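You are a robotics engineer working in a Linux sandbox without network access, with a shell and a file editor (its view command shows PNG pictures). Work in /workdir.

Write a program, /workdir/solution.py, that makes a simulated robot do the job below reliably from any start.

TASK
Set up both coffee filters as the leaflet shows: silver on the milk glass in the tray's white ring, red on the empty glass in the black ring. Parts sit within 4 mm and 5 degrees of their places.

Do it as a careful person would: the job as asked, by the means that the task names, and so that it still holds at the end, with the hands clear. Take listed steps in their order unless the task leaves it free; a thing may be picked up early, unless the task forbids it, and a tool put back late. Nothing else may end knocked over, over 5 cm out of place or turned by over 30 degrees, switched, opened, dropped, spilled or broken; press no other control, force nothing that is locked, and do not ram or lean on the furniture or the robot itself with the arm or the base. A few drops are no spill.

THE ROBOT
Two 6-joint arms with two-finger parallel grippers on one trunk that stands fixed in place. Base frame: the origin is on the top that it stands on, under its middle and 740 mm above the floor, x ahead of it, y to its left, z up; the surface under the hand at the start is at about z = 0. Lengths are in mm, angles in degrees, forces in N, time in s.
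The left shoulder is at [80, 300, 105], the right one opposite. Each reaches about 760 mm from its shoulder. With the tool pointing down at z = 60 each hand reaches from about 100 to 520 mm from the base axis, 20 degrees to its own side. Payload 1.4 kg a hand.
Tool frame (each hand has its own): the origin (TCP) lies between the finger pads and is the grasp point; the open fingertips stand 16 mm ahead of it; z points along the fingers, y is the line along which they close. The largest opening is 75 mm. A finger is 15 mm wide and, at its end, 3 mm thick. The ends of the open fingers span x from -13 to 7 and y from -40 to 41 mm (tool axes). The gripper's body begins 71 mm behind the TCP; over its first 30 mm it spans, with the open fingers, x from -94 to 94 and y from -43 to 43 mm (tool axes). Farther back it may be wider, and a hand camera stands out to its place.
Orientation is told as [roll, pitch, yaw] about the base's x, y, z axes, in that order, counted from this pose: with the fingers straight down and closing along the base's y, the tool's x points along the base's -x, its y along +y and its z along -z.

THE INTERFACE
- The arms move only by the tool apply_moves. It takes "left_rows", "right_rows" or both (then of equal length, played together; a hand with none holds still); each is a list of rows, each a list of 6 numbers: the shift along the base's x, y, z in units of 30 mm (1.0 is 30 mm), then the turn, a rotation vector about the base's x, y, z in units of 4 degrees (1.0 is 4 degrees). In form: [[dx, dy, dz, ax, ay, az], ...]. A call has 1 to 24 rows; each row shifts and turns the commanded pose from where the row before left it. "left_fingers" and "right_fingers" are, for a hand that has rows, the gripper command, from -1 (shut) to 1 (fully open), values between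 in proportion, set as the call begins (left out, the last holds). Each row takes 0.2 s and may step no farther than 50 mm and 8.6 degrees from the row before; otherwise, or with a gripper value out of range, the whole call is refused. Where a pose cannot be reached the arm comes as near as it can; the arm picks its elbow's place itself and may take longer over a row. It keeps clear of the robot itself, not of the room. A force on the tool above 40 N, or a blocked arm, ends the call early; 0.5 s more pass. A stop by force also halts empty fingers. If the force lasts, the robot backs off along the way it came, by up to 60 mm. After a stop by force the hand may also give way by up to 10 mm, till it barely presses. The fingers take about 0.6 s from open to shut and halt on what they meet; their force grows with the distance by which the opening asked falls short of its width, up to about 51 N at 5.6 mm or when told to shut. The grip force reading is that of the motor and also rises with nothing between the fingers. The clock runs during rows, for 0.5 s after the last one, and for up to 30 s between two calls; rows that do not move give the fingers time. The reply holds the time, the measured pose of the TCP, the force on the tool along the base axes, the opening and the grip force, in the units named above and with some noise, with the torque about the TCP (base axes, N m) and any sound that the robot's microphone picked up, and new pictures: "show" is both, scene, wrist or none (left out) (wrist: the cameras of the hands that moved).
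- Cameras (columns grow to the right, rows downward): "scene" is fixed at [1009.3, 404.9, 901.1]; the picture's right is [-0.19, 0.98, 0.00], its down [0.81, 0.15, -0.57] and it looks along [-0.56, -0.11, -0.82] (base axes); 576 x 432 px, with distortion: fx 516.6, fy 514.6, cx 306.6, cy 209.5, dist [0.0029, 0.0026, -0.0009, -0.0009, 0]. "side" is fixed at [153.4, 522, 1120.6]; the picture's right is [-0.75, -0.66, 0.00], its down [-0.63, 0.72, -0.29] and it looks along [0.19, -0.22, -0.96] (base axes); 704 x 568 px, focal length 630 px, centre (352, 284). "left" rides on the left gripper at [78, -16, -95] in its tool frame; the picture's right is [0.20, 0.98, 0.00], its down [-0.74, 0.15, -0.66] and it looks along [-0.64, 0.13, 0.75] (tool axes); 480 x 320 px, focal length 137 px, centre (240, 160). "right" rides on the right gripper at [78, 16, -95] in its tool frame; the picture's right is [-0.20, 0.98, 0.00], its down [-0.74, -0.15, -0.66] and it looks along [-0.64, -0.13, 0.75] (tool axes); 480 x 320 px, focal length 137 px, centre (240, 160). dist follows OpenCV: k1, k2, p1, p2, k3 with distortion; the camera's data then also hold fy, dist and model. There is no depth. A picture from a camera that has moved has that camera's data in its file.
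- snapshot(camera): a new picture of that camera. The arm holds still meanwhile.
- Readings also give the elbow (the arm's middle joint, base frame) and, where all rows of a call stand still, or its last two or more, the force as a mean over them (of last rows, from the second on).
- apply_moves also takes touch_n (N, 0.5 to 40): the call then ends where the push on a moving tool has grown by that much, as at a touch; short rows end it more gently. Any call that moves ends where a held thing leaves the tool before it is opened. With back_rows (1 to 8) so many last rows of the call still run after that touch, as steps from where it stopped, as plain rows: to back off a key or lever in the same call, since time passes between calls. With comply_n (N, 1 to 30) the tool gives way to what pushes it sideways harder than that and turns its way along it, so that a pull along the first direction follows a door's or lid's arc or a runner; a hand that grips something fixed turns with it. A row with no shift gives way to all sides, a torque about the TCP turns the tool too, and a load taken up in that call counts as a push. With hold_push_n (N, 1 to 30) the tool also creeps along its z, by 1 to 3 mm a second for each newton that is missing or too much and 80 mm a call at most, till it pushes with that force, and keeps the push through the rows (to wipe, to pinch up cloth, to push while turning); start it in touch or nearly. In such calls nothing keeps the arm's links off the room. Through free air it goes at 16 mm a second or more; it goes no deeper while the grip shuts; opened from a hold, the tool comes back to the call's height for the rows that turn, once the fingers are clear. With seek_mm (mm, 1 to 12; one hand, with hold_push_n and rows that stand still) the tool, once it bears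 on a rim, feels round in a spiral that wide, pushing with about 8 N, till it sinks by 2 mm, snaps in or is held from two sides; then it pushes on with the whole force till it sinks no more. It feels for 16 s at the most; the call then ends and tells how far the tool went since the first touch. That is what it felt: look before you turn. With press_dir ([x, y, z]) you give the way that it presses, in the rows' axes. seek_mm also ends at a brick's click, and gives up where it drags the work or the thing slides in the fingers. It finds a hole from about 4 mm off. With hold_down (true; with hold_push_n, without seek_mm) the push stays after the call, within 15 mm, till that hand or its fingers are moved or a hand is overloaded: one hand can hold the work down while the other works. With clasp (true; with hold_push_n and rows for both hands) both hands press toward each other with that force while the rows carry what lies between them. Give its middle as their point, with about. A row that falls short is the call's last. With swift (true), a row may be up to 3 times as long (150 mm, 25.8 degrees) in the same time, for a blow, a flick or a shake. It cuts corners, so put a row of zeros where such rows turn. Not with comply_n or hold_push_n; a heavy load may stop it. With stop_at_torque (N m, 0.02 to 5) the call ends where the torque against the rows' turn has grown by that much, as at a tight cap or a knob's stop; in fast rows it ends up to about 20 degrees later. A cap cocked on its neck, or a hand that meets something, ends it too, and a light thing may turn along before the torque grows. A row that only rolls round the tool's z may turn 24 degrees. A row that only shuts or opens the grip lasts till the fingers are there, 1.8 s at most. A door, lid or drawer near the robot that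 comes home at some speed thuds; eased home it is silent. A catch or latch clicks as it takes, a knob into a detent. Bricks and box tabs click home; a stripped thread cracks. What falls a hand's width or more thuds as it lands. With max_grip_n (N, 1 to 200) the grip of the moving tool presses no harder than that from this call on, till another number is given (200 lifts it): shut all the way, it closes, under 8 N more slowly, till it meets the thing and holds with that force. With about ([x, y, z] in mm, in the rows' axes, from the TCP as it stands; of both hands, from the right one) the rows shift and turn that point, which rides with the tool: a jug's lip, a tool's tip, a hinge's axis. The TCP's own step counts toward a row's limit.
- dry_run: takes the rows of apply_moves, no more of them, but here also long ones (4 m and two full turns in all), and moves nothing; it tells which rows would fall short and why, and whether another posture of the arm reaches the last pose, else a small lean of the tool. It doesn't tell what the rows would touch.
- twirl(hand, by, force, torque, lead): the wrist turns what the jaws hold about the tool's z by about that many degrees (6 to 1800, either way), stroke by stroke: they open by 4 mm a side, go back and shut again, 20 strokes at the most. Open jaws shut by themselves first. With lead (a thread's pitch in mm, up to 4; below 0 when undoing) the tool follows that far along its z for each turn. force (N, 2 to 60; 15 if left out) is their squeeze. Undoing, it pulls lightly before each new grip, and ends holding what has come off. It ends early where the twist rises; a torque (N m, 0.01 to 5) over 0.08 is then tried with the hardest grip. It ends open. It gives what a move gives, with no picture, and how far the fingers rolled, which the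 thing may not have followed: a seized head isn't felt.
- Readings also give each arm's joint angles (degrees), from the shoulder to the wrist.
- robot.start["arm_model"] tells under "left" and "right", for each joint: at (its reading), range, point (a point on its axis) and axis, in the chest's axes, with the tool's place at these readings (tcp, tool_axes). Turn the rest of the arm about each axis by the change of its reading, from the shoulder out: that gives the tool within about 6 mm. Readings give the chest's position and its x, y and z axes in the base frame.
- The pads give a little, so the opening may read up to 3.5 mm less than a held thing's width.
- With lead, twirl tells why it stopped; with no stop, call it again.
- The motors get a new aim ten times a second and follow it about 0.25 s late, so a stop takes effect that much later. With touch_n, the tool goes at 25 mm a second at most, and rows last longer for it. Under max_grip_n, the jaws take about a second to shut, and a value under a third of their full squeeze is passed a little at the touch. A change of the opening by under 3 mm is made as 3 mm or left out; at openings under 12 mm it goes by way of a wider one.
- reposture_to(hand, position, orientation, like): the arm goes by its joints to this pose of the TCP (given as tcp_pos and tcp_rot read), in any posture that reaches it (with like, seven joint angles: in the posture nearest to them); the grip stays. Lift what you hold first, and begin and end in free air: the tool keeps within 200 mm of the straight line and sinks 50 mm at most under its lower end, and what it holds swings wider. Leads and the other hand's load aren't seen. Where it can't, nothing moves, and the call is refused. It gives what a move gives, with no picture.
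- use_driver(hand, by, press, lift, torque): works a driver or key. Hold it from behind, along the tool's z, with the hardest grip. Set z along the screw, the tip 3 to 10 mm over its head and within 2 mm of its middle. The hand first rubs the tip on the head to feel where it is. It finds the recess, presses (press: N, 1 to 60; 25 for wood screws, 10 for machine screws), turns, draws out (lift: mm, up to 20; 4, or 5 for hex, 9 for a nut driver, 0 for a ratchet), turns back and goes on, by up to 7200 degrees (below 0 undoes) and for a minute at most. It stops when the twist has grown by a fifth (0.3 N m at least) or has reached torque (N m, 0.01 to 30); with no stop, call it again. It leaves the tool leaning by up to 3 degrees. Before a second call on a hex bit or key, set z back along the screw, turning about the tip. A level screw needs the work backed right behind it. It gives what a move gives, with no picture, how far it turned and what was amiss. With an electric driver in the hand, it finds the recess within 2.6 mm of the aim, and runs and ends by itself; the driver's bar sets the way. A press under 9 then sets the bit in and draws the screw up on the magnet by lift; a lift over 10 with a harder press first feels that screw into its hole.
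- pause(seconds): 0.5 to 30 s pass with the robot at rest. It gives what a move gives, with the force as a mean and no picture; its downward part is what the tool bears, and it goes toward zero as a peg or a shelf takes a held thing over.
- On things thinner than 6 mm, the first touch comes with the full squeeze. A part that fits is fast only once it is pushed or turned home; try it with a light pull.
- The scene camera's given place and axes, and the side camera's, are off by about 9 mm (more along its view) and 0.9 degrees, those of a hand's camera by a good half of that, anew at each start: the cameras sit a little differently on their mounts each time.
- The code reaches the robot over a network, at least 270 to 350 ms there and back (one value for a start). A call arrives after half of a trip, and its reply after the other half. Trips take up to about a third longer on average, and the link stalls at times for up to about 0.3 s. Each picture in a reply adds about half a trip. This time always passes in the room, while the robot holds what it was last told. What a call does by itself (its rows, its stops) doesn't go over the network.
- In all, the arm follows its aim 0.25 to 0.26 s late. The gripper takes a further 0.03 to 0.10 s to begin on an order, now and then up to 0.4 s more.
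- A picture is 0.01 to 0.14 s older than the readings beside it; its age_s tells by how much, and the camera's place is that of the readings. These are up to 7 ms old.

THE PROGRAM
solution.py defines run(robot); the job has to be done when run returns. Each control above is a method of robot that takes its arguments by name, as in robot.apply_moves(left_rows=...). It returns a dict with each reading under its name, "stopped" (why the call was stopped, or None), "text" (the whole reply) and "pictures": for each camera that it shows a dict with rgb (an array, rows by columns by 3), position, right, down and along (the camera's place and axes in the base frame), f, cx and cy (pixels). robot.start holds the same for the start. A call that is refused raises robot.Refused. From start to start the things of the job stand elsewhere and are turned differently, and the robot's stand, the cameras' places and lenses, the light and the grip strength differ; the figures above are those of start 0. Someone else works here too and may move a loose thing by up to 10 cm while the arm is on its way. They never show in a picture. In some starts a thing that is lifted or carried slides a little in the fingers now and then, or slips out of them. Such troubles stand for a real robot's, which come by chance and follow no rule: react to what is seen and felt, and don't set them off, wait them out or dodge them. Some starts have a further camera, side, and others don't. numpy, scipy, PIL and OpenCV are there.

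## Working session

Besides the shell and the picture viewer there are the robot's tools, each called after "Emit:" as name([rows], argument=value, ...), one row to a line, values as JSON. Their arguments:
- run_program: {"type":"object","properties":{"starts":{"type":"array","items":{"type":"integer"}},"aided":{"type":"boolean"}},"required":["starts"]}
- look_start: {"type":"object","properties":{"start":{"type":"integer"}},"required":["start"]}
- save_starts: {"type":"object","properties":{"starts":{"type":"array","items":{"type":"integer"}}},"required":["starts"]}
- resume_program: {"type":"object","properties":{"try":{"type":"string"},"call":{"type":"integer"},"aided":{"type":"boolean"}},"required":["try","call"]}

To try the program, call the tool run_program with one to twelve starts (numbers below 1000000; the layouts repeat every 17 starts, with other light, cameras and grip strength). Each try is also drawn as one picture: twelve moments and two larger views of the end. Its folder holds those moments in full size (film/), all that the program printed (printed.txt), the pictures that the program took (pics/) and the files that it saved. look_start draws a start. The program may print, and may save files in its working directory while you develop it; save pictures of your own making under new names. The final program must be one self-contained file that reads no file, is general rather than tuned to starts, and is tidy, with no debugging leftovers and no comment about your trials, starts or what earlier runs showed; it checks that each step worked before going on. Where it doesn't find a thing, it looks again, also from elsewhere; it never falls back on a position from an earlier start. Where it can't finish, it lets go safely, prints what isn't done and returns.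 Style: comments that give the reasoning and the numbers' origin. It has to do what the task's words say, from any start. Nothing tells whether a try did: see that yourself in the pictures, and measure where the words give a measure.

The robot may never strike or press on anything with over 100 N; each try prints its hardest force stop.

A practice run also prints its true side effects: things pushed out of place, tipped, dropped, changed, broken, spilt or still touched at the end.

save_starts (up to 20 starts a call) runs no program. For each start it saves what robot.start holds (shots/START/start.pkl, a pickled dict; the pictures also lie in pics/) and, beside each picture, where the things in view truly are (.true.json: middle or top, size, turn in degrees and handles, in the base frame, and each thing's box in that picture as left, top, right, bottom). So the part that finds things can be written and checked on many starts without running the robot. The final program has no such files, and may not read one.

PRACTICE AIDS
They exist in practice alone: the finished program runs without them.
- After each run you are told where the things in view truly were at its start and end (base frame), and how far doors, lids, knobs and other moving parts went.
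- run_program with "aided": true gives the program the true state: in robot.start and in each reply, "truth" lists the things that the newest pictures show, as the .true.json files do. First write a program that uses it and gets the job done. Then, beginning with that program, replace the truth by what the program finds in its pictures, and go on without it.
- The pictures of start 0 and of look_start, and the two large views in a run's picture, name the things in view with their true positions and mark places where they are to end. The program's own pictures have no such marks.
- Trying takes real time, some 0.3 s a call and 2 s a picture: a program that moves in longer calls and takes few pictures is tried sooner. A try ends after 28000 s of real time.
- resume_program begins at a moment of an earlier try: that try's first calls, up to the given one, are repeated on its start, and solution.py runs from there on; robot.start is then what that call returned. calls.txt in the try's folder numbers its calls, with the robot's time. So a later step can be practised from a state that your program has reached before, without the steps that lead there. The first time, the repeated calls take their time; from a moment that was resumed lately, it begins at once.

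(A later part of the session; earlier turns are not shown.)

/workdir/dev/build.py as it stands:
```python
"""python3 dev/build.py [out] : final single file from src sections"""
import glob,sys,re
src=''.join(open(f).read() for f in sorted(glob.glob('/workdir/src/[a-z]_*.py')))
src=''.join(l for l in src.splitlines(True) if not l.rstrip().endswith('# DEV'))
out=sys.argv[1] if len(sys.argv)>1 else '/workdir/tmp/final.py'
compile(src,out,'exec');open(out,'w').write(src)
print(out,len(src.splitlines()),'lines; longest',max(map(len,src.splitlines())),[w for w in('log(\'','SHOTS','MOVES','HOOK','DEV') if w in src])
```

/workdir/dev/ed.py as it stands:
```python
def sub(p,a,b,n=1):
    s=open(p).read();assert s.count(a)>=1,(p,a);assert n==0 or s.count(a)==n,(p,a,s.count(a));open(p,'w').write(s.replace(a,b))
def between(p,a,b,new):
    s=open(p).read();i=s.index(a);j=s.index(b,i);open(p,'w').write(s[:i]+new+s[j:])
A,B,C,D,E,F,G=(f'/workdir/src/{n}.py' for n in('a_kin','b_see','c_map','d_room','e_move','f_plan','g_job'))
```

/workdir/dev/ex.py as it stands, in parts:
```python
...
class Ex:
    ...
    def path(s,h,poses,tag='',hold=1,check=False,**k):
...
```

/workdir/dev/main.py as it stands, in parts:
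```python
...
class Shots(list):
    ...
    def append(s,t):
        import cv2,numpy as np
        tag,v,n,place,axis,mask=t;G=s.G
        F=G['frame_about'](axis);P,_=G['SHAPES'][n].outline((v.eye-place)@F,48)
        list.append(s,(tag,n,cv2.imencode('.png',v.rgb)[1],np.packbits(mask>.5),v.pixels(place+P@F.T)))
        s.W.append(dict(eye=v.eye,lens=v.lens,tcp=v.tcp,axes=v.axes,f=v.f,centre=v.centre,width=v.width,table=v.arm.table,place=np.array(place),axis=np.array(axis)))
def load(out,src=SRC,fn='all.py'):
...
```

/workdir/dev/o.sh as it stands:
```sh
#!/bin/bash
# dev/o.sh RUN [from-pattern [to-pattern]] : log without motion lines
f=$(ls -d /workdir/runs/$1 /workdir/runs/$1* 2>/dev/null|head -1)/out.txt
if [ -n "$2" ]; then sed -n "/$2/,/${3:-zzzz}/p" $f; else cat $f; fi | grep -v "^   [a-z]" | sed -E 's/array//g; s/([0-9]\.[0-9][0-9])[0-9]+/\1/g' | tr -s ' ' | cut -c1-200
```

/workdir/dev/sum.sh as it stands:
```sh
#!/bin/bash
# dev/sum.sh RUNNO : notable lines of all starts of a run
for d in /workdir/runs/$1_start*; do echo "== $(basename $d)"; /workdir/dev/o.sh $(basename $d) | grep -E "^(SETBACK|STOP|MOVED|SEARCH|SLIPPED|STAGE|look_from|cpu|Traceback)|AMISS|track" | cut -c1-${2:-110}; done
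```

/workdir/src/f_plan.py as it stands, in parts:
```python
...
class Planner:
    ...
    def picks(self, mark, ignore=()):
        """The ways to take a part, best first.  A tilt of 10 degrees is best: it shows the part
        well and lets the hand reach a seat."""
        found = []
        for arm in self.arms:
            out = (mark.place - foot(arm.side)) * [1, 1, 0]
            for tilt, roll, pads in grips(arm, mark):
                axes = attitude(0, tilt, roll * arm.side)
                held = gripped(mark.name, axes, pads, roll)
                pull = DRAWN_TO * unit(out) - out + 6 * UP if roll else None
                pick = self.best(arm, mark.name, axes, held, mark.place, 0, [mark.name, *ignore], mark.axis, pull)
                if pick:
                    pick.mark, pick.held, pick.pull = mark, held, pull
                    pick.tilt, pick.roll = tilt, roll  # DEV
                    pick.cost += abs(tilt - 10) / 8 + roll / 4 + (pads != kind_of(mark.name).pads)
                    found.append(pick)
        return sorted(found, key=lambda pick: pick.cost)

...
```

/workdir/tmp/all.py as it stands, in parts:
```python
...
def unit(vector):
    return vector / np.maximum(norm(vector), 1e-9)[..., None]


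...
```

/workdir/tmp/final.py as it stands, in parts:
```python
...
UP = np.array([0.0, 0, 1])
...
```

```bash
cd /workdir; for r in 1021 1024 1022; do echo == $r; dev/o.sh 040_start$r | grep -B6 -A12 "pinched" | grep -vE "^ (no|inspect)" | cut -c1-150; done; dev/sum.sh 040
```

```text
== 1021
CK silver_saucer call 138
MOUNT red tamper 454.9 left tilt 72.5 44 gap 20.82 24.1 [-3.43 71.68 42.75 -6.49 98.01 49.8 ]
 locate red tamper [796.76 340.39 -0.12] [ 1.43 1.13 -0.89] 0.84 1.0 -> [-0.07 0.05 -0.37]
 locate red tamper [797.89 340.31 -0.25] [ 0.79 -1.56 -0.17] 0.78 0.97 -> [ 1.05 -1.31 -0.18]
 lowered [ 0.51 -1.67 0.21]
 trimmed [ 0.33 -0.34 -0.09]
 pinched 16.4
 drawn 16.4 [-74.38 -6. 6.12] [-77.83 -4.25 6. ]
MOUNT red tamper 497.5 left tilt 55 0 gap 49.24 6.44 [-2.74 59.41 49.6 16.4 89.65 3.19]
SURE red tamper [721.93 330.22 0.14] 4
MOUNT red tamper 519.1 left tilt 55 0 gap 49.64 6.43 [-2.4 58.75 50.85 15.79 89.63 3.21]
 locate red tamper [722.08 330.54 0. ] [ 2.65 0.66 -1.38] 0.81 1.0 -> [-0.35 0.29 -0.17]
 locate red tamper [722.1 330.46 0.01] [ 1.38 0.03 -0.24] 0.85 1.0 -> [ 0.03 -0.13 -0.06]
 lowered [ 0.11 0.18 -0.24]
 trimmed [ 0.11 0.18 -0.24]
 shut 10.9
 held [-0.12 -0.4 -0.21] bias [-1.02 -0.02 1.78] 0.85 0.78
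STAGE red tamper [375. 50. 0.] 46.96 [ 40.78 3.37 137.96 -15.26 99.18 10.77]
 lowered [-1.7 1.41 0.9 ]
== 1024
SURE white ring [ 377.27 -256.8 9.07] 3
MOUNT red lid 224.2 right tilt 62.5 28 gap 20.49 17.62 [ -3.92 66.31 44.55 6.57 102.43 30.77]
 locate red lid [ 776.62 -362.87 -0.19] [-1.49 1.02 0.42] 0.9 1.0 -> [-0.25 0.2 -0.07]
 locate red lid [ 776.27 -362.63 -0.15] [-0.46 0.41 0.1 ] 0.82 0.94 -> [-0.05 0.09 0.04]
 lowered [0.08 0.09 2.04]
 trimmed [-1.43 -0.27 0.2 ]
 pinched 17.1
 drawn 17.1 [-61.99 4.88 1.39] [-59.82 5.26 6. ]
MOUNT milk glass 271.6 right tilt 72.5 0 gap 34.03 10.06 [-23.45 63.91 46.93 -3.95 93.32 -2.62]
 locate milk glass [ 732.71 -600.08 0.17] [0.32 0.66 0.23] 0.69 0.95 -> [0.34 0.62 0.22]
 locate milk glass [ 732.51 -600.3 0.2 ] [ 0.13 -0.37 0.18] 0.68 1.0 -> [-0.07 -0.24 0.14]
 lowered [-0.34 -0.45 -1.39]
 trimmed [ 0.47 0.57 -0.06]
 shut 56.7
 held [ 0.06 -0.64 -0.3 ] bias [-0.35 -0.23 0.51] 0.59 0.77
STAGE milk glass [ 575. -300. 0.] 27.97 [-10.65 22.07 119.39 -28.8 53.98 -17.03]
 lowered [-1.29 1.17 -0.1 ]
MOUNT red lid 353.0 right tilt 50 0 gap 30.74 6.54 [ -7.85 59.93 46.85 25.16 75.24 -17.88]
 locate red lid [ 712.59 -355.39 0. ] [ 1.55 1.08 -0.23] 0.88 1.0 -> [0.68 0.91 0.14]
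== 1022
SURE black ring [ 400.77 -186.32 8.54] 4
MOUNT silver tamper 385.5 right tilt 72.5 44 gap 19.14 22.87 [ 1.99 70.25 45.72 -9.6 98.8 44.72]
 locate silver tamper [ 800.73 -266.91 0.18] [ 4.84 -3.59 -2.16] 0.78 1.0 -> [-0.26 -0.54 -0.28]
 locate silver tamper [ 798.89 -266.4 0.28] [ 3.44 -2.96 0.72] 0.7 0.96 -> [-0.1 -0.42 0.87]
 lowered [ 0.26 -0.5 0.31]
 trimmed [ 0.26 -0.5 0.31]
 pinched 16.2
 drawn 16.2 [-83.51 -4.89 4.46] [-84.52 -3.84 6. ]
MOUNT silver tamper 425.6 right tilt 50 0 gap 65.07 5.61 [ 2.33 58.03 48.61 21.91 90.24 -1.99]
SURE silver tamper [ 715.57 -267.02 -0.13] 4
MOUNT silver tamper 442.7 right tilt 50 0 gap 61.76 5.65 [ 2.71 58.14 48.43 21.94 90.26 -2. ]
 locate silver tamper [ 715.99 -266.97 -0.19] [ 1.5 -0. -1.69] 0.77 1.0 -> [-1.12 0.11 -0.3 ]
 locate silver tamper [ 715.93 -266.89 -0.19] [-0.06 0.09 -0.05] 0.7 1.0 -> [-0. 0.08 -0.07]
 lowered [-0.33 -0.2 0.6 ]
 trimmed [-0.33 -0.2 0.6 ]
 shut 10.9
 held [1.03 0.34 0.5 ] bias [-0.64 -0.15 1.33] 0.77 0.74
STAGE silver tamper [ 350. -575. 0.] 77.55 [-43.22 1.39 135.85 -8.97 90.93 -2.13]
 lowered [-1.83 1.75 1.46]
== 040_start1021
STAGE red tamper [375. 50. 0.] 46.96 [ 40.78 3.37 137.96 -15.26 99.18 10.77]
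cpu 73.72 MB 356
== 040_start1022
STAGE silver tamper [ 350. -575. 0.] 77.55 [-43.22 1.39 135.85 -8.97 90.93 -2.13]
cpu 77.17 MB 381
== 040_start1024
STAGE milk glass [ 575. -300. 0.] 27.97 [-10.65 22.07 119.39 -28.8 53.98 -17.03]
STAGE red lid [ 325. -575. 0.] 48.26 [-37.85 0.91 138.33 -6.84 114.73 15.51]
MOVED red saucer [ 480.11 -571.35 -0.15] [ 524.59 -615.58 0. ] 0.87 1.0
cpu 79.77 MB 368
== 040_start1026
SETBACK red chamber 864.2 the red chamber is not where it was
SEARCH red chamber [ 402.77 -164.36 0. ] 4 {'red chamber': (([412.07, -64.85, 0.05]), 0.87)}
cpu 75.19 MB 413
```

```bash
cd /workdir && for r in runs/0{17,18,19,20,21,22,23,25,26,28,40}_*; do [ -f $r/printed.txt ] && s=$(grep -h Setback $r/printed.txt | cut -c10-90 | sort | uniq -c | tr -s ' ' | tr '\n' ';') && [ -n "$s" ] && echo "$(basename $r) ${s:0:330}"; done; grep -H "^  track" runs/0{18,19,23,25,40}*/out.txt | cut -c6-170 | head -30
```

```text
018_start10  1 the silver saucer has not gone into the milk glass.;
019_start14  1 the silver tamper does not show between the fingers.;
019_start21  1 the milk glass does not show between the fingers.;
021_start1005  1 stopped in row 6 (right hand): the held thing left the tool; the commanded pose i; 5 the milk glass does not show anywhere on the table.; 4 the milk glass does not show in the white ring.; 1 the milk glass is not where it was.;
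022_start1012  1 stopped in row 6 (right hand): the held thing left the tool; the commanded pose i; 1 the red chamber has not gone into the red saucer.;
023_start1005  1 the red chamber has not gone into the red saucer.;
026_start1017  1 the arm could not reach its aim.;
026_start1020  1 the milk glass is not where it was.;
028_start1021  1 stopped in row 2 (left hand): the held thing left the tool; the commanded pose is; 4 the red tamper does not show anywhere on the table.; 3 the red tamper is not where it was.;
028_start1024  5 no arm can take the red lid.; 1 the fingers missed the red lid.;
028_start1026  4 the milk glass does not show anywhere on the table.; 5 the milk glass does not show in the white ring.; 1 the milk glass is not where it was.;
040_start1026  1 the red chamber is not where it was.;
019_start27/out.txt:  track milk glass w 56.6 [ -0.37 -10.61  10.59] lean [ 0.6   0.2  -0.28] 0.77 0.76 -> [  3.83  -0.35 -13.13]
019_start27/out.txt:  track milk glass w 56.2 [1.02 3.84 3.56] lean [ 0.41 -2.88 -0.2 ] 0.67 0.75 -> [2.32 0.63 3.64]
025_start10/out.txt:  track milk glass w 54.3 [ 0.26  5.66 -3.83] lean [-0.43 -3.66  0.13] 0.59 0.62 -> [ 0.24 -0.28  6.34]
025_start10/out.txt:  track red chamber w 50.2 [ 0.09 -5.01  1.74] lean [-1.28  0.48  0.22] 0.87 0.66 -> [-0.49  0.85 -5.67]
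```

```bash
cd /workdir && python3 - <<'E'
import sys;sys.path.insert(0,'dev')
from ed import *
sub(F,"DRAWN_TO * unit(out) - out + 6 * UP","DRAWN_TO * unit(out) - out + 8 * UP")
E
python3 dev/build.py tmp/safe_040.py; rm -rf tmp/src_040; cp -r src tmp/src_040; cat > dev/insp.py <<'E'
"""python3 dev/insp.py RUNGLOB : margins of the inspections"""
import sys,glob,numpy as np
from collections import defaultdict
R=defaultdict(list)
for f in [f for a in sys.argv[1:] for f in glob.glob(f'/workdir/runs/{a}*/out.txt')]:
    q=[]
    for l in open(f):
        if l.startswith('  inspect'):
            a=list(map(float,l.split(']')[-1].split()))
            if a[1]>.5 and a[2]<260:q.append(a[0])
        if l.startswith('PLAIN'):m,q,h=np.median(q),[],float(l.split()[2])
        if l.startswith('PLACED'):k=l.split()[2];lean=float(l.split('lean')[1].split()[0])
        if l.startswith('RING'):R[k].append((m,h,lean,np.hypot(*map(float,l.split('[')[1].split(']')[0].split()))))
for k,v in R.items():v=np.array(v);print(k,len(v),'q',np.sort(v[:,0])[:3].round(2),'high',v[:,1].min(),v[:,1].max(),'lean',v[:,2].max(),'off %.1f'%v[:,3].max())
E
python3 dev/insp.py 040
```

```text
tmp/safe_040.py 1855 lines; longest 120 []
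glass 8 q [0.66 0.7  0.7 ] high -1.09 0.06 lean 0.93 off 1.6
saucer 8 q [0.68 0.71 0.72] high -0.49 0.29 lean 0.58 off 1.5
chamber 8 q [0.72 0.78 0.8 ] high -0.92 0.63 lean 0.44 off 2.1
tamper 8 q [0.78 0.8  0.81] high -0.64 1.02 lean 6.35 off 3.8
lid 12 q [0.86 0.87 0.88] high -0.28 0.58 lean 0.46 off 2.5
```

Emit:
run_program(starts=[2000,2001,2002,2003,2004,2005], aided=true)

```text
start 2000: the program ran to its end; ended at 1198 s after 418 calls; force stops 0; side effects: none; picture: runs/041_start2000/film.png
truly, at the start (base frame, mm): coffee tray middle [306.0, -284.0, 10.0], turned -141.0 degrees; milk glass middle [576.0, -226.0, 41.0], turned 13.0 degrees; silver filter saucer middle [160.0, -207.0, 9.0], turned -30.0 degrees; silver filter chamber middle [278.0, 94.0, 26.0], turned 27.0 degrees; silver filter tamper middle [519.0, -407.0, 19.0], turned 50.0 degrees; silver filter lid middle [126.0, 14.0, 16.0], turned -176.0 degrees; empty glass middle [190.0, 130.0, 41.0], turned -162.0 degrees; red filter saucer middle [565.0, -499.0, 9.0], turned 166.0 degrees; red filter chamber middle [393.0, -448.0, 26.0], turned -80.0 degrees; red filter tamper middle [361.0, -13.0, 19.0], turned -2.0 degrees; red filter lid middle [643.0, -590.0, 16.0], turned 108.0 degrees; leaflet middle [602.0, 10.0, 133.0], turned -54.0 degrees
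truly, at the end (base frame, mm): coffee tray middle [306.0, -284.0, 10.0], turned -141.0 degrees; milk glass middle [355.0, -245.0, 50.0], turned 15.0 degrees; silver filter saucer middle [354.0, -246.0, 93.0], turned -23.0 degrees; silver filter chamber middle [354.0, -246.0, 119.0], turned -34.0 degrees; silver filter tamper middle [353.0, -246.0, 128.0], turned 77.0 degrees; silver filter lid middle [353.0, -246.0, 154.0], turned 126.0 degrees; empty glass middle [257.0, -322.0, 50.0], turned 78.0 degrees; red filter saucer middle [257.0, -323.0, 93.0], turned 162.0 degrees; red filter chamber middle [257.0, -323.0, 119.0], turned -93.0 degrees; red filter tamper middle [257.0, -322.0, 128.0], turned -81.0 degrees; red filter lid middle [257.0, -324.0, 154.0], turned 119.0 degrees
Both filters are set up.

start 2001: the program ran to its end; ended at 1360 s after 482 calls; force stops 0; side effects: none; picture: runs/041_start2001/film.png
truly, at the start (base frame, mm): coffee tray middle [401.0, -258.0, 10.0], turned -78.0 degrees; milk glass middle [441.0, -593.0, 41.0], turned 146.0 degrees; silver filter saucer middle [104.0, -106.0, 9.0], turned -39.0 degrees; silver filter chamber middle [423.0, 133.0, 26.0], turned -34.0 degrees; silver filter tamper middle [241.0, -688.0, 19.0], turned -95.0 degrees; silver filter lid middle [197.0, -237.0, 16.0], turned 94.0 degrees; empty glass middle [347.0, -58.0, 41.0], turned 87.0 degrees; red filter saucer middle [240.0, -429.0, 9.0], turned -9.0 degrees; red filter chamber middle [180.0, -556.0, 26.0], turned 168.0 degrees; red filter tamper middle [496.0, 13.0, 19.0], turned -1.0 degrees; red filter lid middle [339.0, -565.0, 16.0], turned -19.0 degrees
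truly, at the end (base frame, mm): coffee tray middle [401.0, -258.0, 10.0], turned -78.0 degrees; milk glass middle [386.0, -197.0, 50.0], turned -162.0 degrees; silver filter saucer middle [386.0, -197.0, 93.0], turned -84.0 degrees; silver filter chamber middle [385.0, -196.0, 119.0], turned -66.0 degrees; silver filter tamper middle [384.0, -197.0, 128.0], turned -18.0 degrees; silver filter lid middle [386.0, -197.0, 154.0], turned 128.0 degrees; empty glass middle [414.0, -318.0, 50.0], turned 28.0 degrees; red filter saucer middle [414.0, -318.0, 93.0], turned 11.0 degrees; red filter chamber middle [415.0, -318.0, 119.0], turned -144.0 degrees; red filter tamper middle [416.0, -318.0, 128.0], turned -78.0 degrees; red filter lid middle [415.0, -318.0, 154.0], turned 20.0 degrees
Setback: the empty glass is not where it was.
Both filters are set up.

start 2002: the program ran to its end; ended at 1272 s after 426 calls; force stops 0; side effects: none; picture: runs/041_start2002/film.png
truly, at the start (base frame, mm): coffee tray middle [315.0, -126.0, 10.0], turned -91.0 degrees; milk glass middle [411.0, -331.0, 41.0], turned -94.0 degrees; silver filter saucer middle [389.0, 124.0, 9.0], turned 150.0 degrees; silver filter chamber middle [378.0, 371.0, 26.0], turned 177.0 degrees; silver filter tamper middle [225.0, -561.0, 19.0], turned 150.0 degrees; silver filter lid middle [169.0, 122.0, 16.0], turned -104.0 degrees; empty glass middle [85.0, -75.0, 41.0], turned 89.0 degrees; red filter saucer middle [453.0, -238.0, 9.0], turned -92.0 degrees; red filter chamber middle [349.0, -456.0, 26.0], turned -140.0 degrees; red filter tamper middle [435.0, -32.0, 19.0], turned 15.0 degrees; red filter lid middle [185.0, -420.0, 16.0], turned -32.0 degrees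; leaflet middle [630.0, -227.0, 133.0], turned -93.0 degrees
truly, at the end (base frame, mm): coffee tray middle [315.0, -126.0, 10.0], turned -91.0 degrees; milk glass middle [317.0, -64.0, 50.0], turned -45.0 degrees; silver filter saucer middle [317.0, -64.0, 93.0], turned 122.0 degrees; silver filter chamber middle [316.0, -63.0, 119.0], turned 119.0 degrees; silver filter tamper middle [317.0, -63.0, 128.0], turned -108.0 degrees; silver filter lid middle [316.0, -64.0, 154.0], turned -137.0 degrees; empty glass middle [315.0, -187.0, 50.0], turned -32.0 degrees; red filter saucer middle [314.0, -187.0, 93.0], turned -97.0 degrees; red filter chamber middle [313.0, -188.0, 119.0], turned -96.0 degrees; red filter tamper middle [314.0, -188.0, 128.0], turned -31.0 degrees; red filter lid middle [313.0, -188.0, 154.0], turned 69.0 degrees
Both filters are set up.

start 2003: the program ran to its end; ended at 1314 s after 447 calls; force stops 0; side effects: none; picture: runs/041_start2003/film.png
truly, at the start (base frame, mm): coffee tray middle [304.0, 87.0, 10.0], turned -90.0 degrees; milk glass middle [375.0, -260.0, 41.0], turned -119.0 degrees; silver filter saucer middle [459.0, 332.0, 9.0], turned 165.0 degrees; silver filter chamber middle [300.0, 294.0, 26.0], turned 15.0 degrees; silver filter tamper middle [141.0, 50.0, 19.0], turned 108.0 degrees; silver filter lid middle [133.0, 149.0, 16.0], turned 105.0 degrees; empty glass middle [444.0, 214.0, 41.0], turned -121.0 degrees; red filter saucer middle [271.0, -148.0, 9.0], turned -84.0 degrees; red filter chamber middle [159.0, -227.0, 26.0], turned -73.0 degrees; red filter tamper middle [210.0, 342.0, 19.0], turned 177.0 degrees; red filter lid middle [481.0, -317.0, 16.0], turned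 90.0 degrees; leaflet middle [628.0, -8.0, 133.0], turned -83.0 degrees
truly, at the end (base frame, mm): coffee tray middle [304.0, 87.0, 10.0], turned -90.0 degrees; milk glass middle [303.0, 148.0, 50.0], turned -65.0 degrees; silver filter saucer middle [303.0, 149.0, 93.0], turned 130.0 degrees; silver filter chamber middle [304.0, 148.0, 119.0], turned -13.0 degrees; silver filter tamper middle [305.0, 148.0, 128.0], turned 145.0 degrees; silver filter lid middle [305.0, 148.0, 154.0], turned 95.0 degrees; empty glass middle [305.0, 24.0, 50.0], turned -166.0 degrees; red filter saucer middle [304.0, 24.0, 93.0], turned -68.0 degrees; red filter chamber middle [304.0, 24.0, 119.0], turned -62.0 degrees; red filter tamper middle [303.0, 24.0, 128.0], turned 75.0 degrees; red filter lid middle [304.0, 24.0, 154.0], turned 135.0 degrees
Setback: the arm could not reach its aim.
Both filters are set up.

start 2004: the program ran to its end; ended at 1230 s after 440 calls; force stops 0; side effects: none; picture: runs/041_start2004/film.png
truly, at the start (base frame, mm): coffee tray middle [365.0, -348.0, 10.0], turned -141.0 degrees; milk glass middle [566.0, -376.0, 41.0], turned -29.0 degrees; silver filter saucer middle [2.0, -149.0, 9.0], turned -123.0 degrees; silver filter chamber middle [339.0, -156.0, 26.0], turned -72.0 degrees; silver filter tamper middle [585.0, -624.0, 19.0], turned 93.0 degrees; silver filter lid middle [132.0, 33.0, 16.0], turned -129.0 degrees; empty glass middle [226.0, -178.0, 41.0], turned -26.0 degrees; red filter saucer middle [469.0, -476.0, 9.0], turned -71.0 degrees; red filter chamber middle [258.0, -524.0, 26.0], turned -131.0 degrees; red filter tamper middle [165.0, -302.0, 19.0], turned 79.0 degrees; red filter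 lid middle [647.0, -486.0, 16.0], turned -65.0 degrees; leaflet middle [487.0, -41.0, 133.0], turned -44.0 degrees
truly, at the end (base frame, mm): coffee tray middle [365.0, -348.0, 10.0], turned -141.0 degrees; milk glass middle [414.0, -309.0, 50.0], turned -21.0 degrees; silver filter saucer middle [414.0, -309.0, 93.0], turned 74.0 degrees; silver filter chamber middle [413.0, -309.0, 119.0], turned -101.0 degrees; silver filter tamper middle [413.0, -310.0, 128.0], turned 124.0 degrees; silver filter lid middle [414.0, -310.0, 154.0], turned 151.0 degrees; empty glass middle [316.0, -388.0, 50.0], turned -68.0 degrees; red filter saucer middle [315.0, -388.0, 93.0], turned -66.0 degrees; red filter chamber middle [315.0, -387.0, 119.0], turned -124.0 degrees; red filter tamper middle [314.0, -386.0, 128.0], turned 101.0 degrees; red filter lid middle [314.0, -387.0, 154.0], turned -77.0 degrees; leaflet middle [487.0, -41.0, 133.0], turned -44.0 degrees
Both filters are set up.

start 2005: the program ran to its end; ended at 1234 s after 426 calls; force stops 0; side effects: none; picture: runs/041_start2005/film.png
truly, at the start (base frame, mm): coffee tray middle [303.0, 142.0, 10.0], turned -89.0 degrees; milk glass middle [433.0, 131.0, 41.0], turned 159.0 degrees; silver filter saucer middle [214.0, 334.0, 9.0], turned 3.0 degrees; silver filter chamber middle [418.0, 573.0, 26.0], turned 24.0 degrees; silver filter tamper middle [255.0, -81.0, 19.0], turned 136.0 degrees; silver filter lid middle [164.0, 114.0, 16.0], turned -176.0 degrees; empty glass middle [369.0, 324.0, 41.0], turned -14.0 degrees; red filter saucer middle [136.0, -82.0, 9.0], turned 93.0 degrees; red filter chamber middle [390.0, -356.0, 26.0], turned 152.0 degrees; red filter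 tamper middle [431.0, 461.0, 19.0], turned 54.0 degrees; red filter lid middle [410.0, -110.0, 16.0], turned 12.0 degrees; leaflet middle [616.0, 148.0, 133.0], turned -95.0 degrees
truly, at the end (base frame, mm): coffee tray middle [303.0, 142.0, 10.0], turned -89.0 degrees; milk glass middle [301.0, 204.0, 50.0], turned 162.0 degrees; silver filter saucer middle [302.0, 204.0, 93.0], turned -61.0 degrees; silver filter chamber middle [301.0, 204.0, 119.0], turned -44.0 degrees; silver filter tamper middle [300.0, 203.0, 128.0], turned 177.0 degrees; silver filter lid middle [301.0, 205.0, 154.0], turned -105.0 degrees; empty glass middle [304.0, 79.0, 50.0], turned -66.0 degrees; red filter saucer middle [303.0, 79.0, 93.0], turned 140.0 degrees; red filter chamber middle [302.0, 79.0, 119.0], turned -150.0 degrees; red filter tamper middle [302.0, 77.0, 128.0], turned -16.0 degrees; red filter lid middle [302.0, 79.0, 154.0], turned 10.0 degrees
Both filters are set up.
```

```bash
cd /workdir; python3 dev/insp.py 041; dev/sum.sh 041 200; dev/o.sh 041_start2001 | grep -E "^(PLACED|RING|SURE)" | paste -sd' ' | sed 's/PLACED/\n/g' | cut -c1-190; python3 - <<'E'
import pickle
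C=pickle.load(open('/workdir/runs/041_start2001/calls.pkl','rb'))
print([c[2]['truth'][:2] for c in C if c[2].get('truth')][-1])
E
```

```text
glass 12 q [0.69 0.69 0.7 ] high -0.99 0.67 lean 0.44 off 1.7
saucer 12 q [0.69 0.7  0.72] high -0.51 0.56 lean 0.54 off 1.7
chamber 12 q [0.78 0.8  0.82] high -0.71 1.0 lean 0.77 off 2.3
tamper 12 q [0.76 0.78 0.78] high -1.13 0.86 lean 5.63 off 4.3
lid 18 q [0.85 0.88 0.89] high -0.06 1.12 lean 0.79 off 3.4
== 041_start2000
STAGE red lid [ 325. -575. 0.] 60.09 [-51.93 1.15 137.04 -5.01 72.02 -20.58]
 track silver saucer w 56.7 [-0.18 -3.15 2.44] lean [ 0.34 -0.07 -0.06] 0.74 0.77 -> [-0.08 -0.01 -4.02]
cpu 81.02 MB 368
== 041_start2001
SETBACK empty glass 426.8 the empty glass is not where it was
SEARCH empty glass [366.57 -57.35 -0. ] 4 {'empty glass': (([345.46, 8.7 , -0.18]), 0.49)}
STAGE red tamper [275. -50. 0.] 83.47 [ 59.15 18.19 103.2 35.45 88.68 -0.81]
cpu 90.59 MB 414
== 041_start2002
cpu 84.54 MB 413
== 041_start2003
STOP ["right hand out of reach, approached as far as the arm can: row 4 (row 4: the arm would meet the robot's body; short by 9.0 mm and 1.0 degrees)"] [ 33.58 -40.33 145.11 63.44 96.99 43.29] [ 33.28
SETBACK red chamber 784.5 the arm could not reach its aim
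STOP ["right hand out of reach, approached as far as the arm can: row 3 (row 3: the arm would meet the robot's body; short by 6.0 mm and 3.0 degrees)"] [ 33.27 -43.82 145.14 62.78 96.72 42.93] [ 33.58
cpu 86.29 MB 413
== 041_start2004
STAGE silver tamper [ 350. -150. 0.] 66.32 [ 27.05 -11.3 140.73 8.9 90.47 1.93]
cpu 79.02 MB 340
== 041_start2005
MOVED silver tamper [256.03 -80.22 0.45] [343.65 -77.58 0. ] 0.9 1.0
cpu 81.68 MB 414
SURE white ring [ 408.41 -197.76 9.33] 3 
 milk glass base [-1.87 -0.36] high 0.36 lean 0.44 4 True RING [-1.68 -0.32]  SURE black ring [ 434.54 -319.75 8.9 ] 4 
 empty glass base [0.43 0.7 ] high -0.43 lean 0.4 4 True RING [0.28 0.51]  
 silver saucer base [ 0.22 -0.01] high -0.28 lean 0.39 4 True RING [-1.24 -0.38]  
 red saucer base [-0.22 -0.19] high 0.02 lean 0.43 4 True RING [0.05 0.62]  
 silver chamber base [-1.5 -0.26] high 0.43 lean 0.77 4 True RING [-2.27 -0.59]  
 red chamber base [ 0.87 -0.5 ] high 0.56 lean 0.59 4 True RING [1.1 0.31]  
 silver tamper base [-2.11 -0.48] high -0.25 lean 0.87 4 True RING [-4.26 -0.84]  
 red tamper base [ 0.77 -0.22] high 0.42 lean 2.61 4 True RING [1.76 0.13]  
 silver lid base [ 0.58 -0.54] high 0.24 lean 0.43 4 True RING [-2.2 -0.44]  
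 red lid base [-0.23 0.54] high 0.4 lean 0.6 4 True RING [0.73 0.71]  
 silver lid base [ 0.24 -0.26] high 0.76 lean 0.19 4 True RING [-2.62 -0.18] 
[{'name': 'coffee tray', 'centre': [401.0, -258.0, 10.0], 'size': [260.0, 140.0, 20.0], 'yaw': -78.0, 'tilt': 0, 'foot_top_z': [0.0, 20.0]}, {'name': 'milk glass', 'centre': [386.0, -197.0, 50.0], 'size': [58.0, 58.0, 82.0], 'yaw': -162.0, 'tilt': 0, 'foot_top_z': [9.0, 91.0]}]
```

```bash
cd /workdir; ls; wc -l src/*.py; cat dev/build.py
```

```text
dev
pics
runs
shots
solution.py
src
start0
tmp
   228 src/a_kin.py
   373 src/b_see.py
   171 src/c_map.py
   187 src/d_room.py
   110 src/e_move.py
   235 src/f_plan.py
   599 src/g_job.py
  1903 total
"""python3 dev/build.py [out] : final single file from src sections"""
import glob,sys,re
src=''.join(open(f).read() for f in sorted(glob.glob('/workdir/src/[a-z]_*.py')))
src=''.join(l for l in src.splitlines(True) if not l.rstrip().endswith('# DEV'))
out=sys.argv[1] if len(sys.argv)>1 else '/workdir/tmp/final.py'
compile(src,out,'exec');open(out,'w').write(src)
print(out,len(src.splitlines()),'lines; longest',max(map(len,src.splitlines())),[w for w in('log(\'','SHOTS','MOVES','HOOK','DEV') if w in src])
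```

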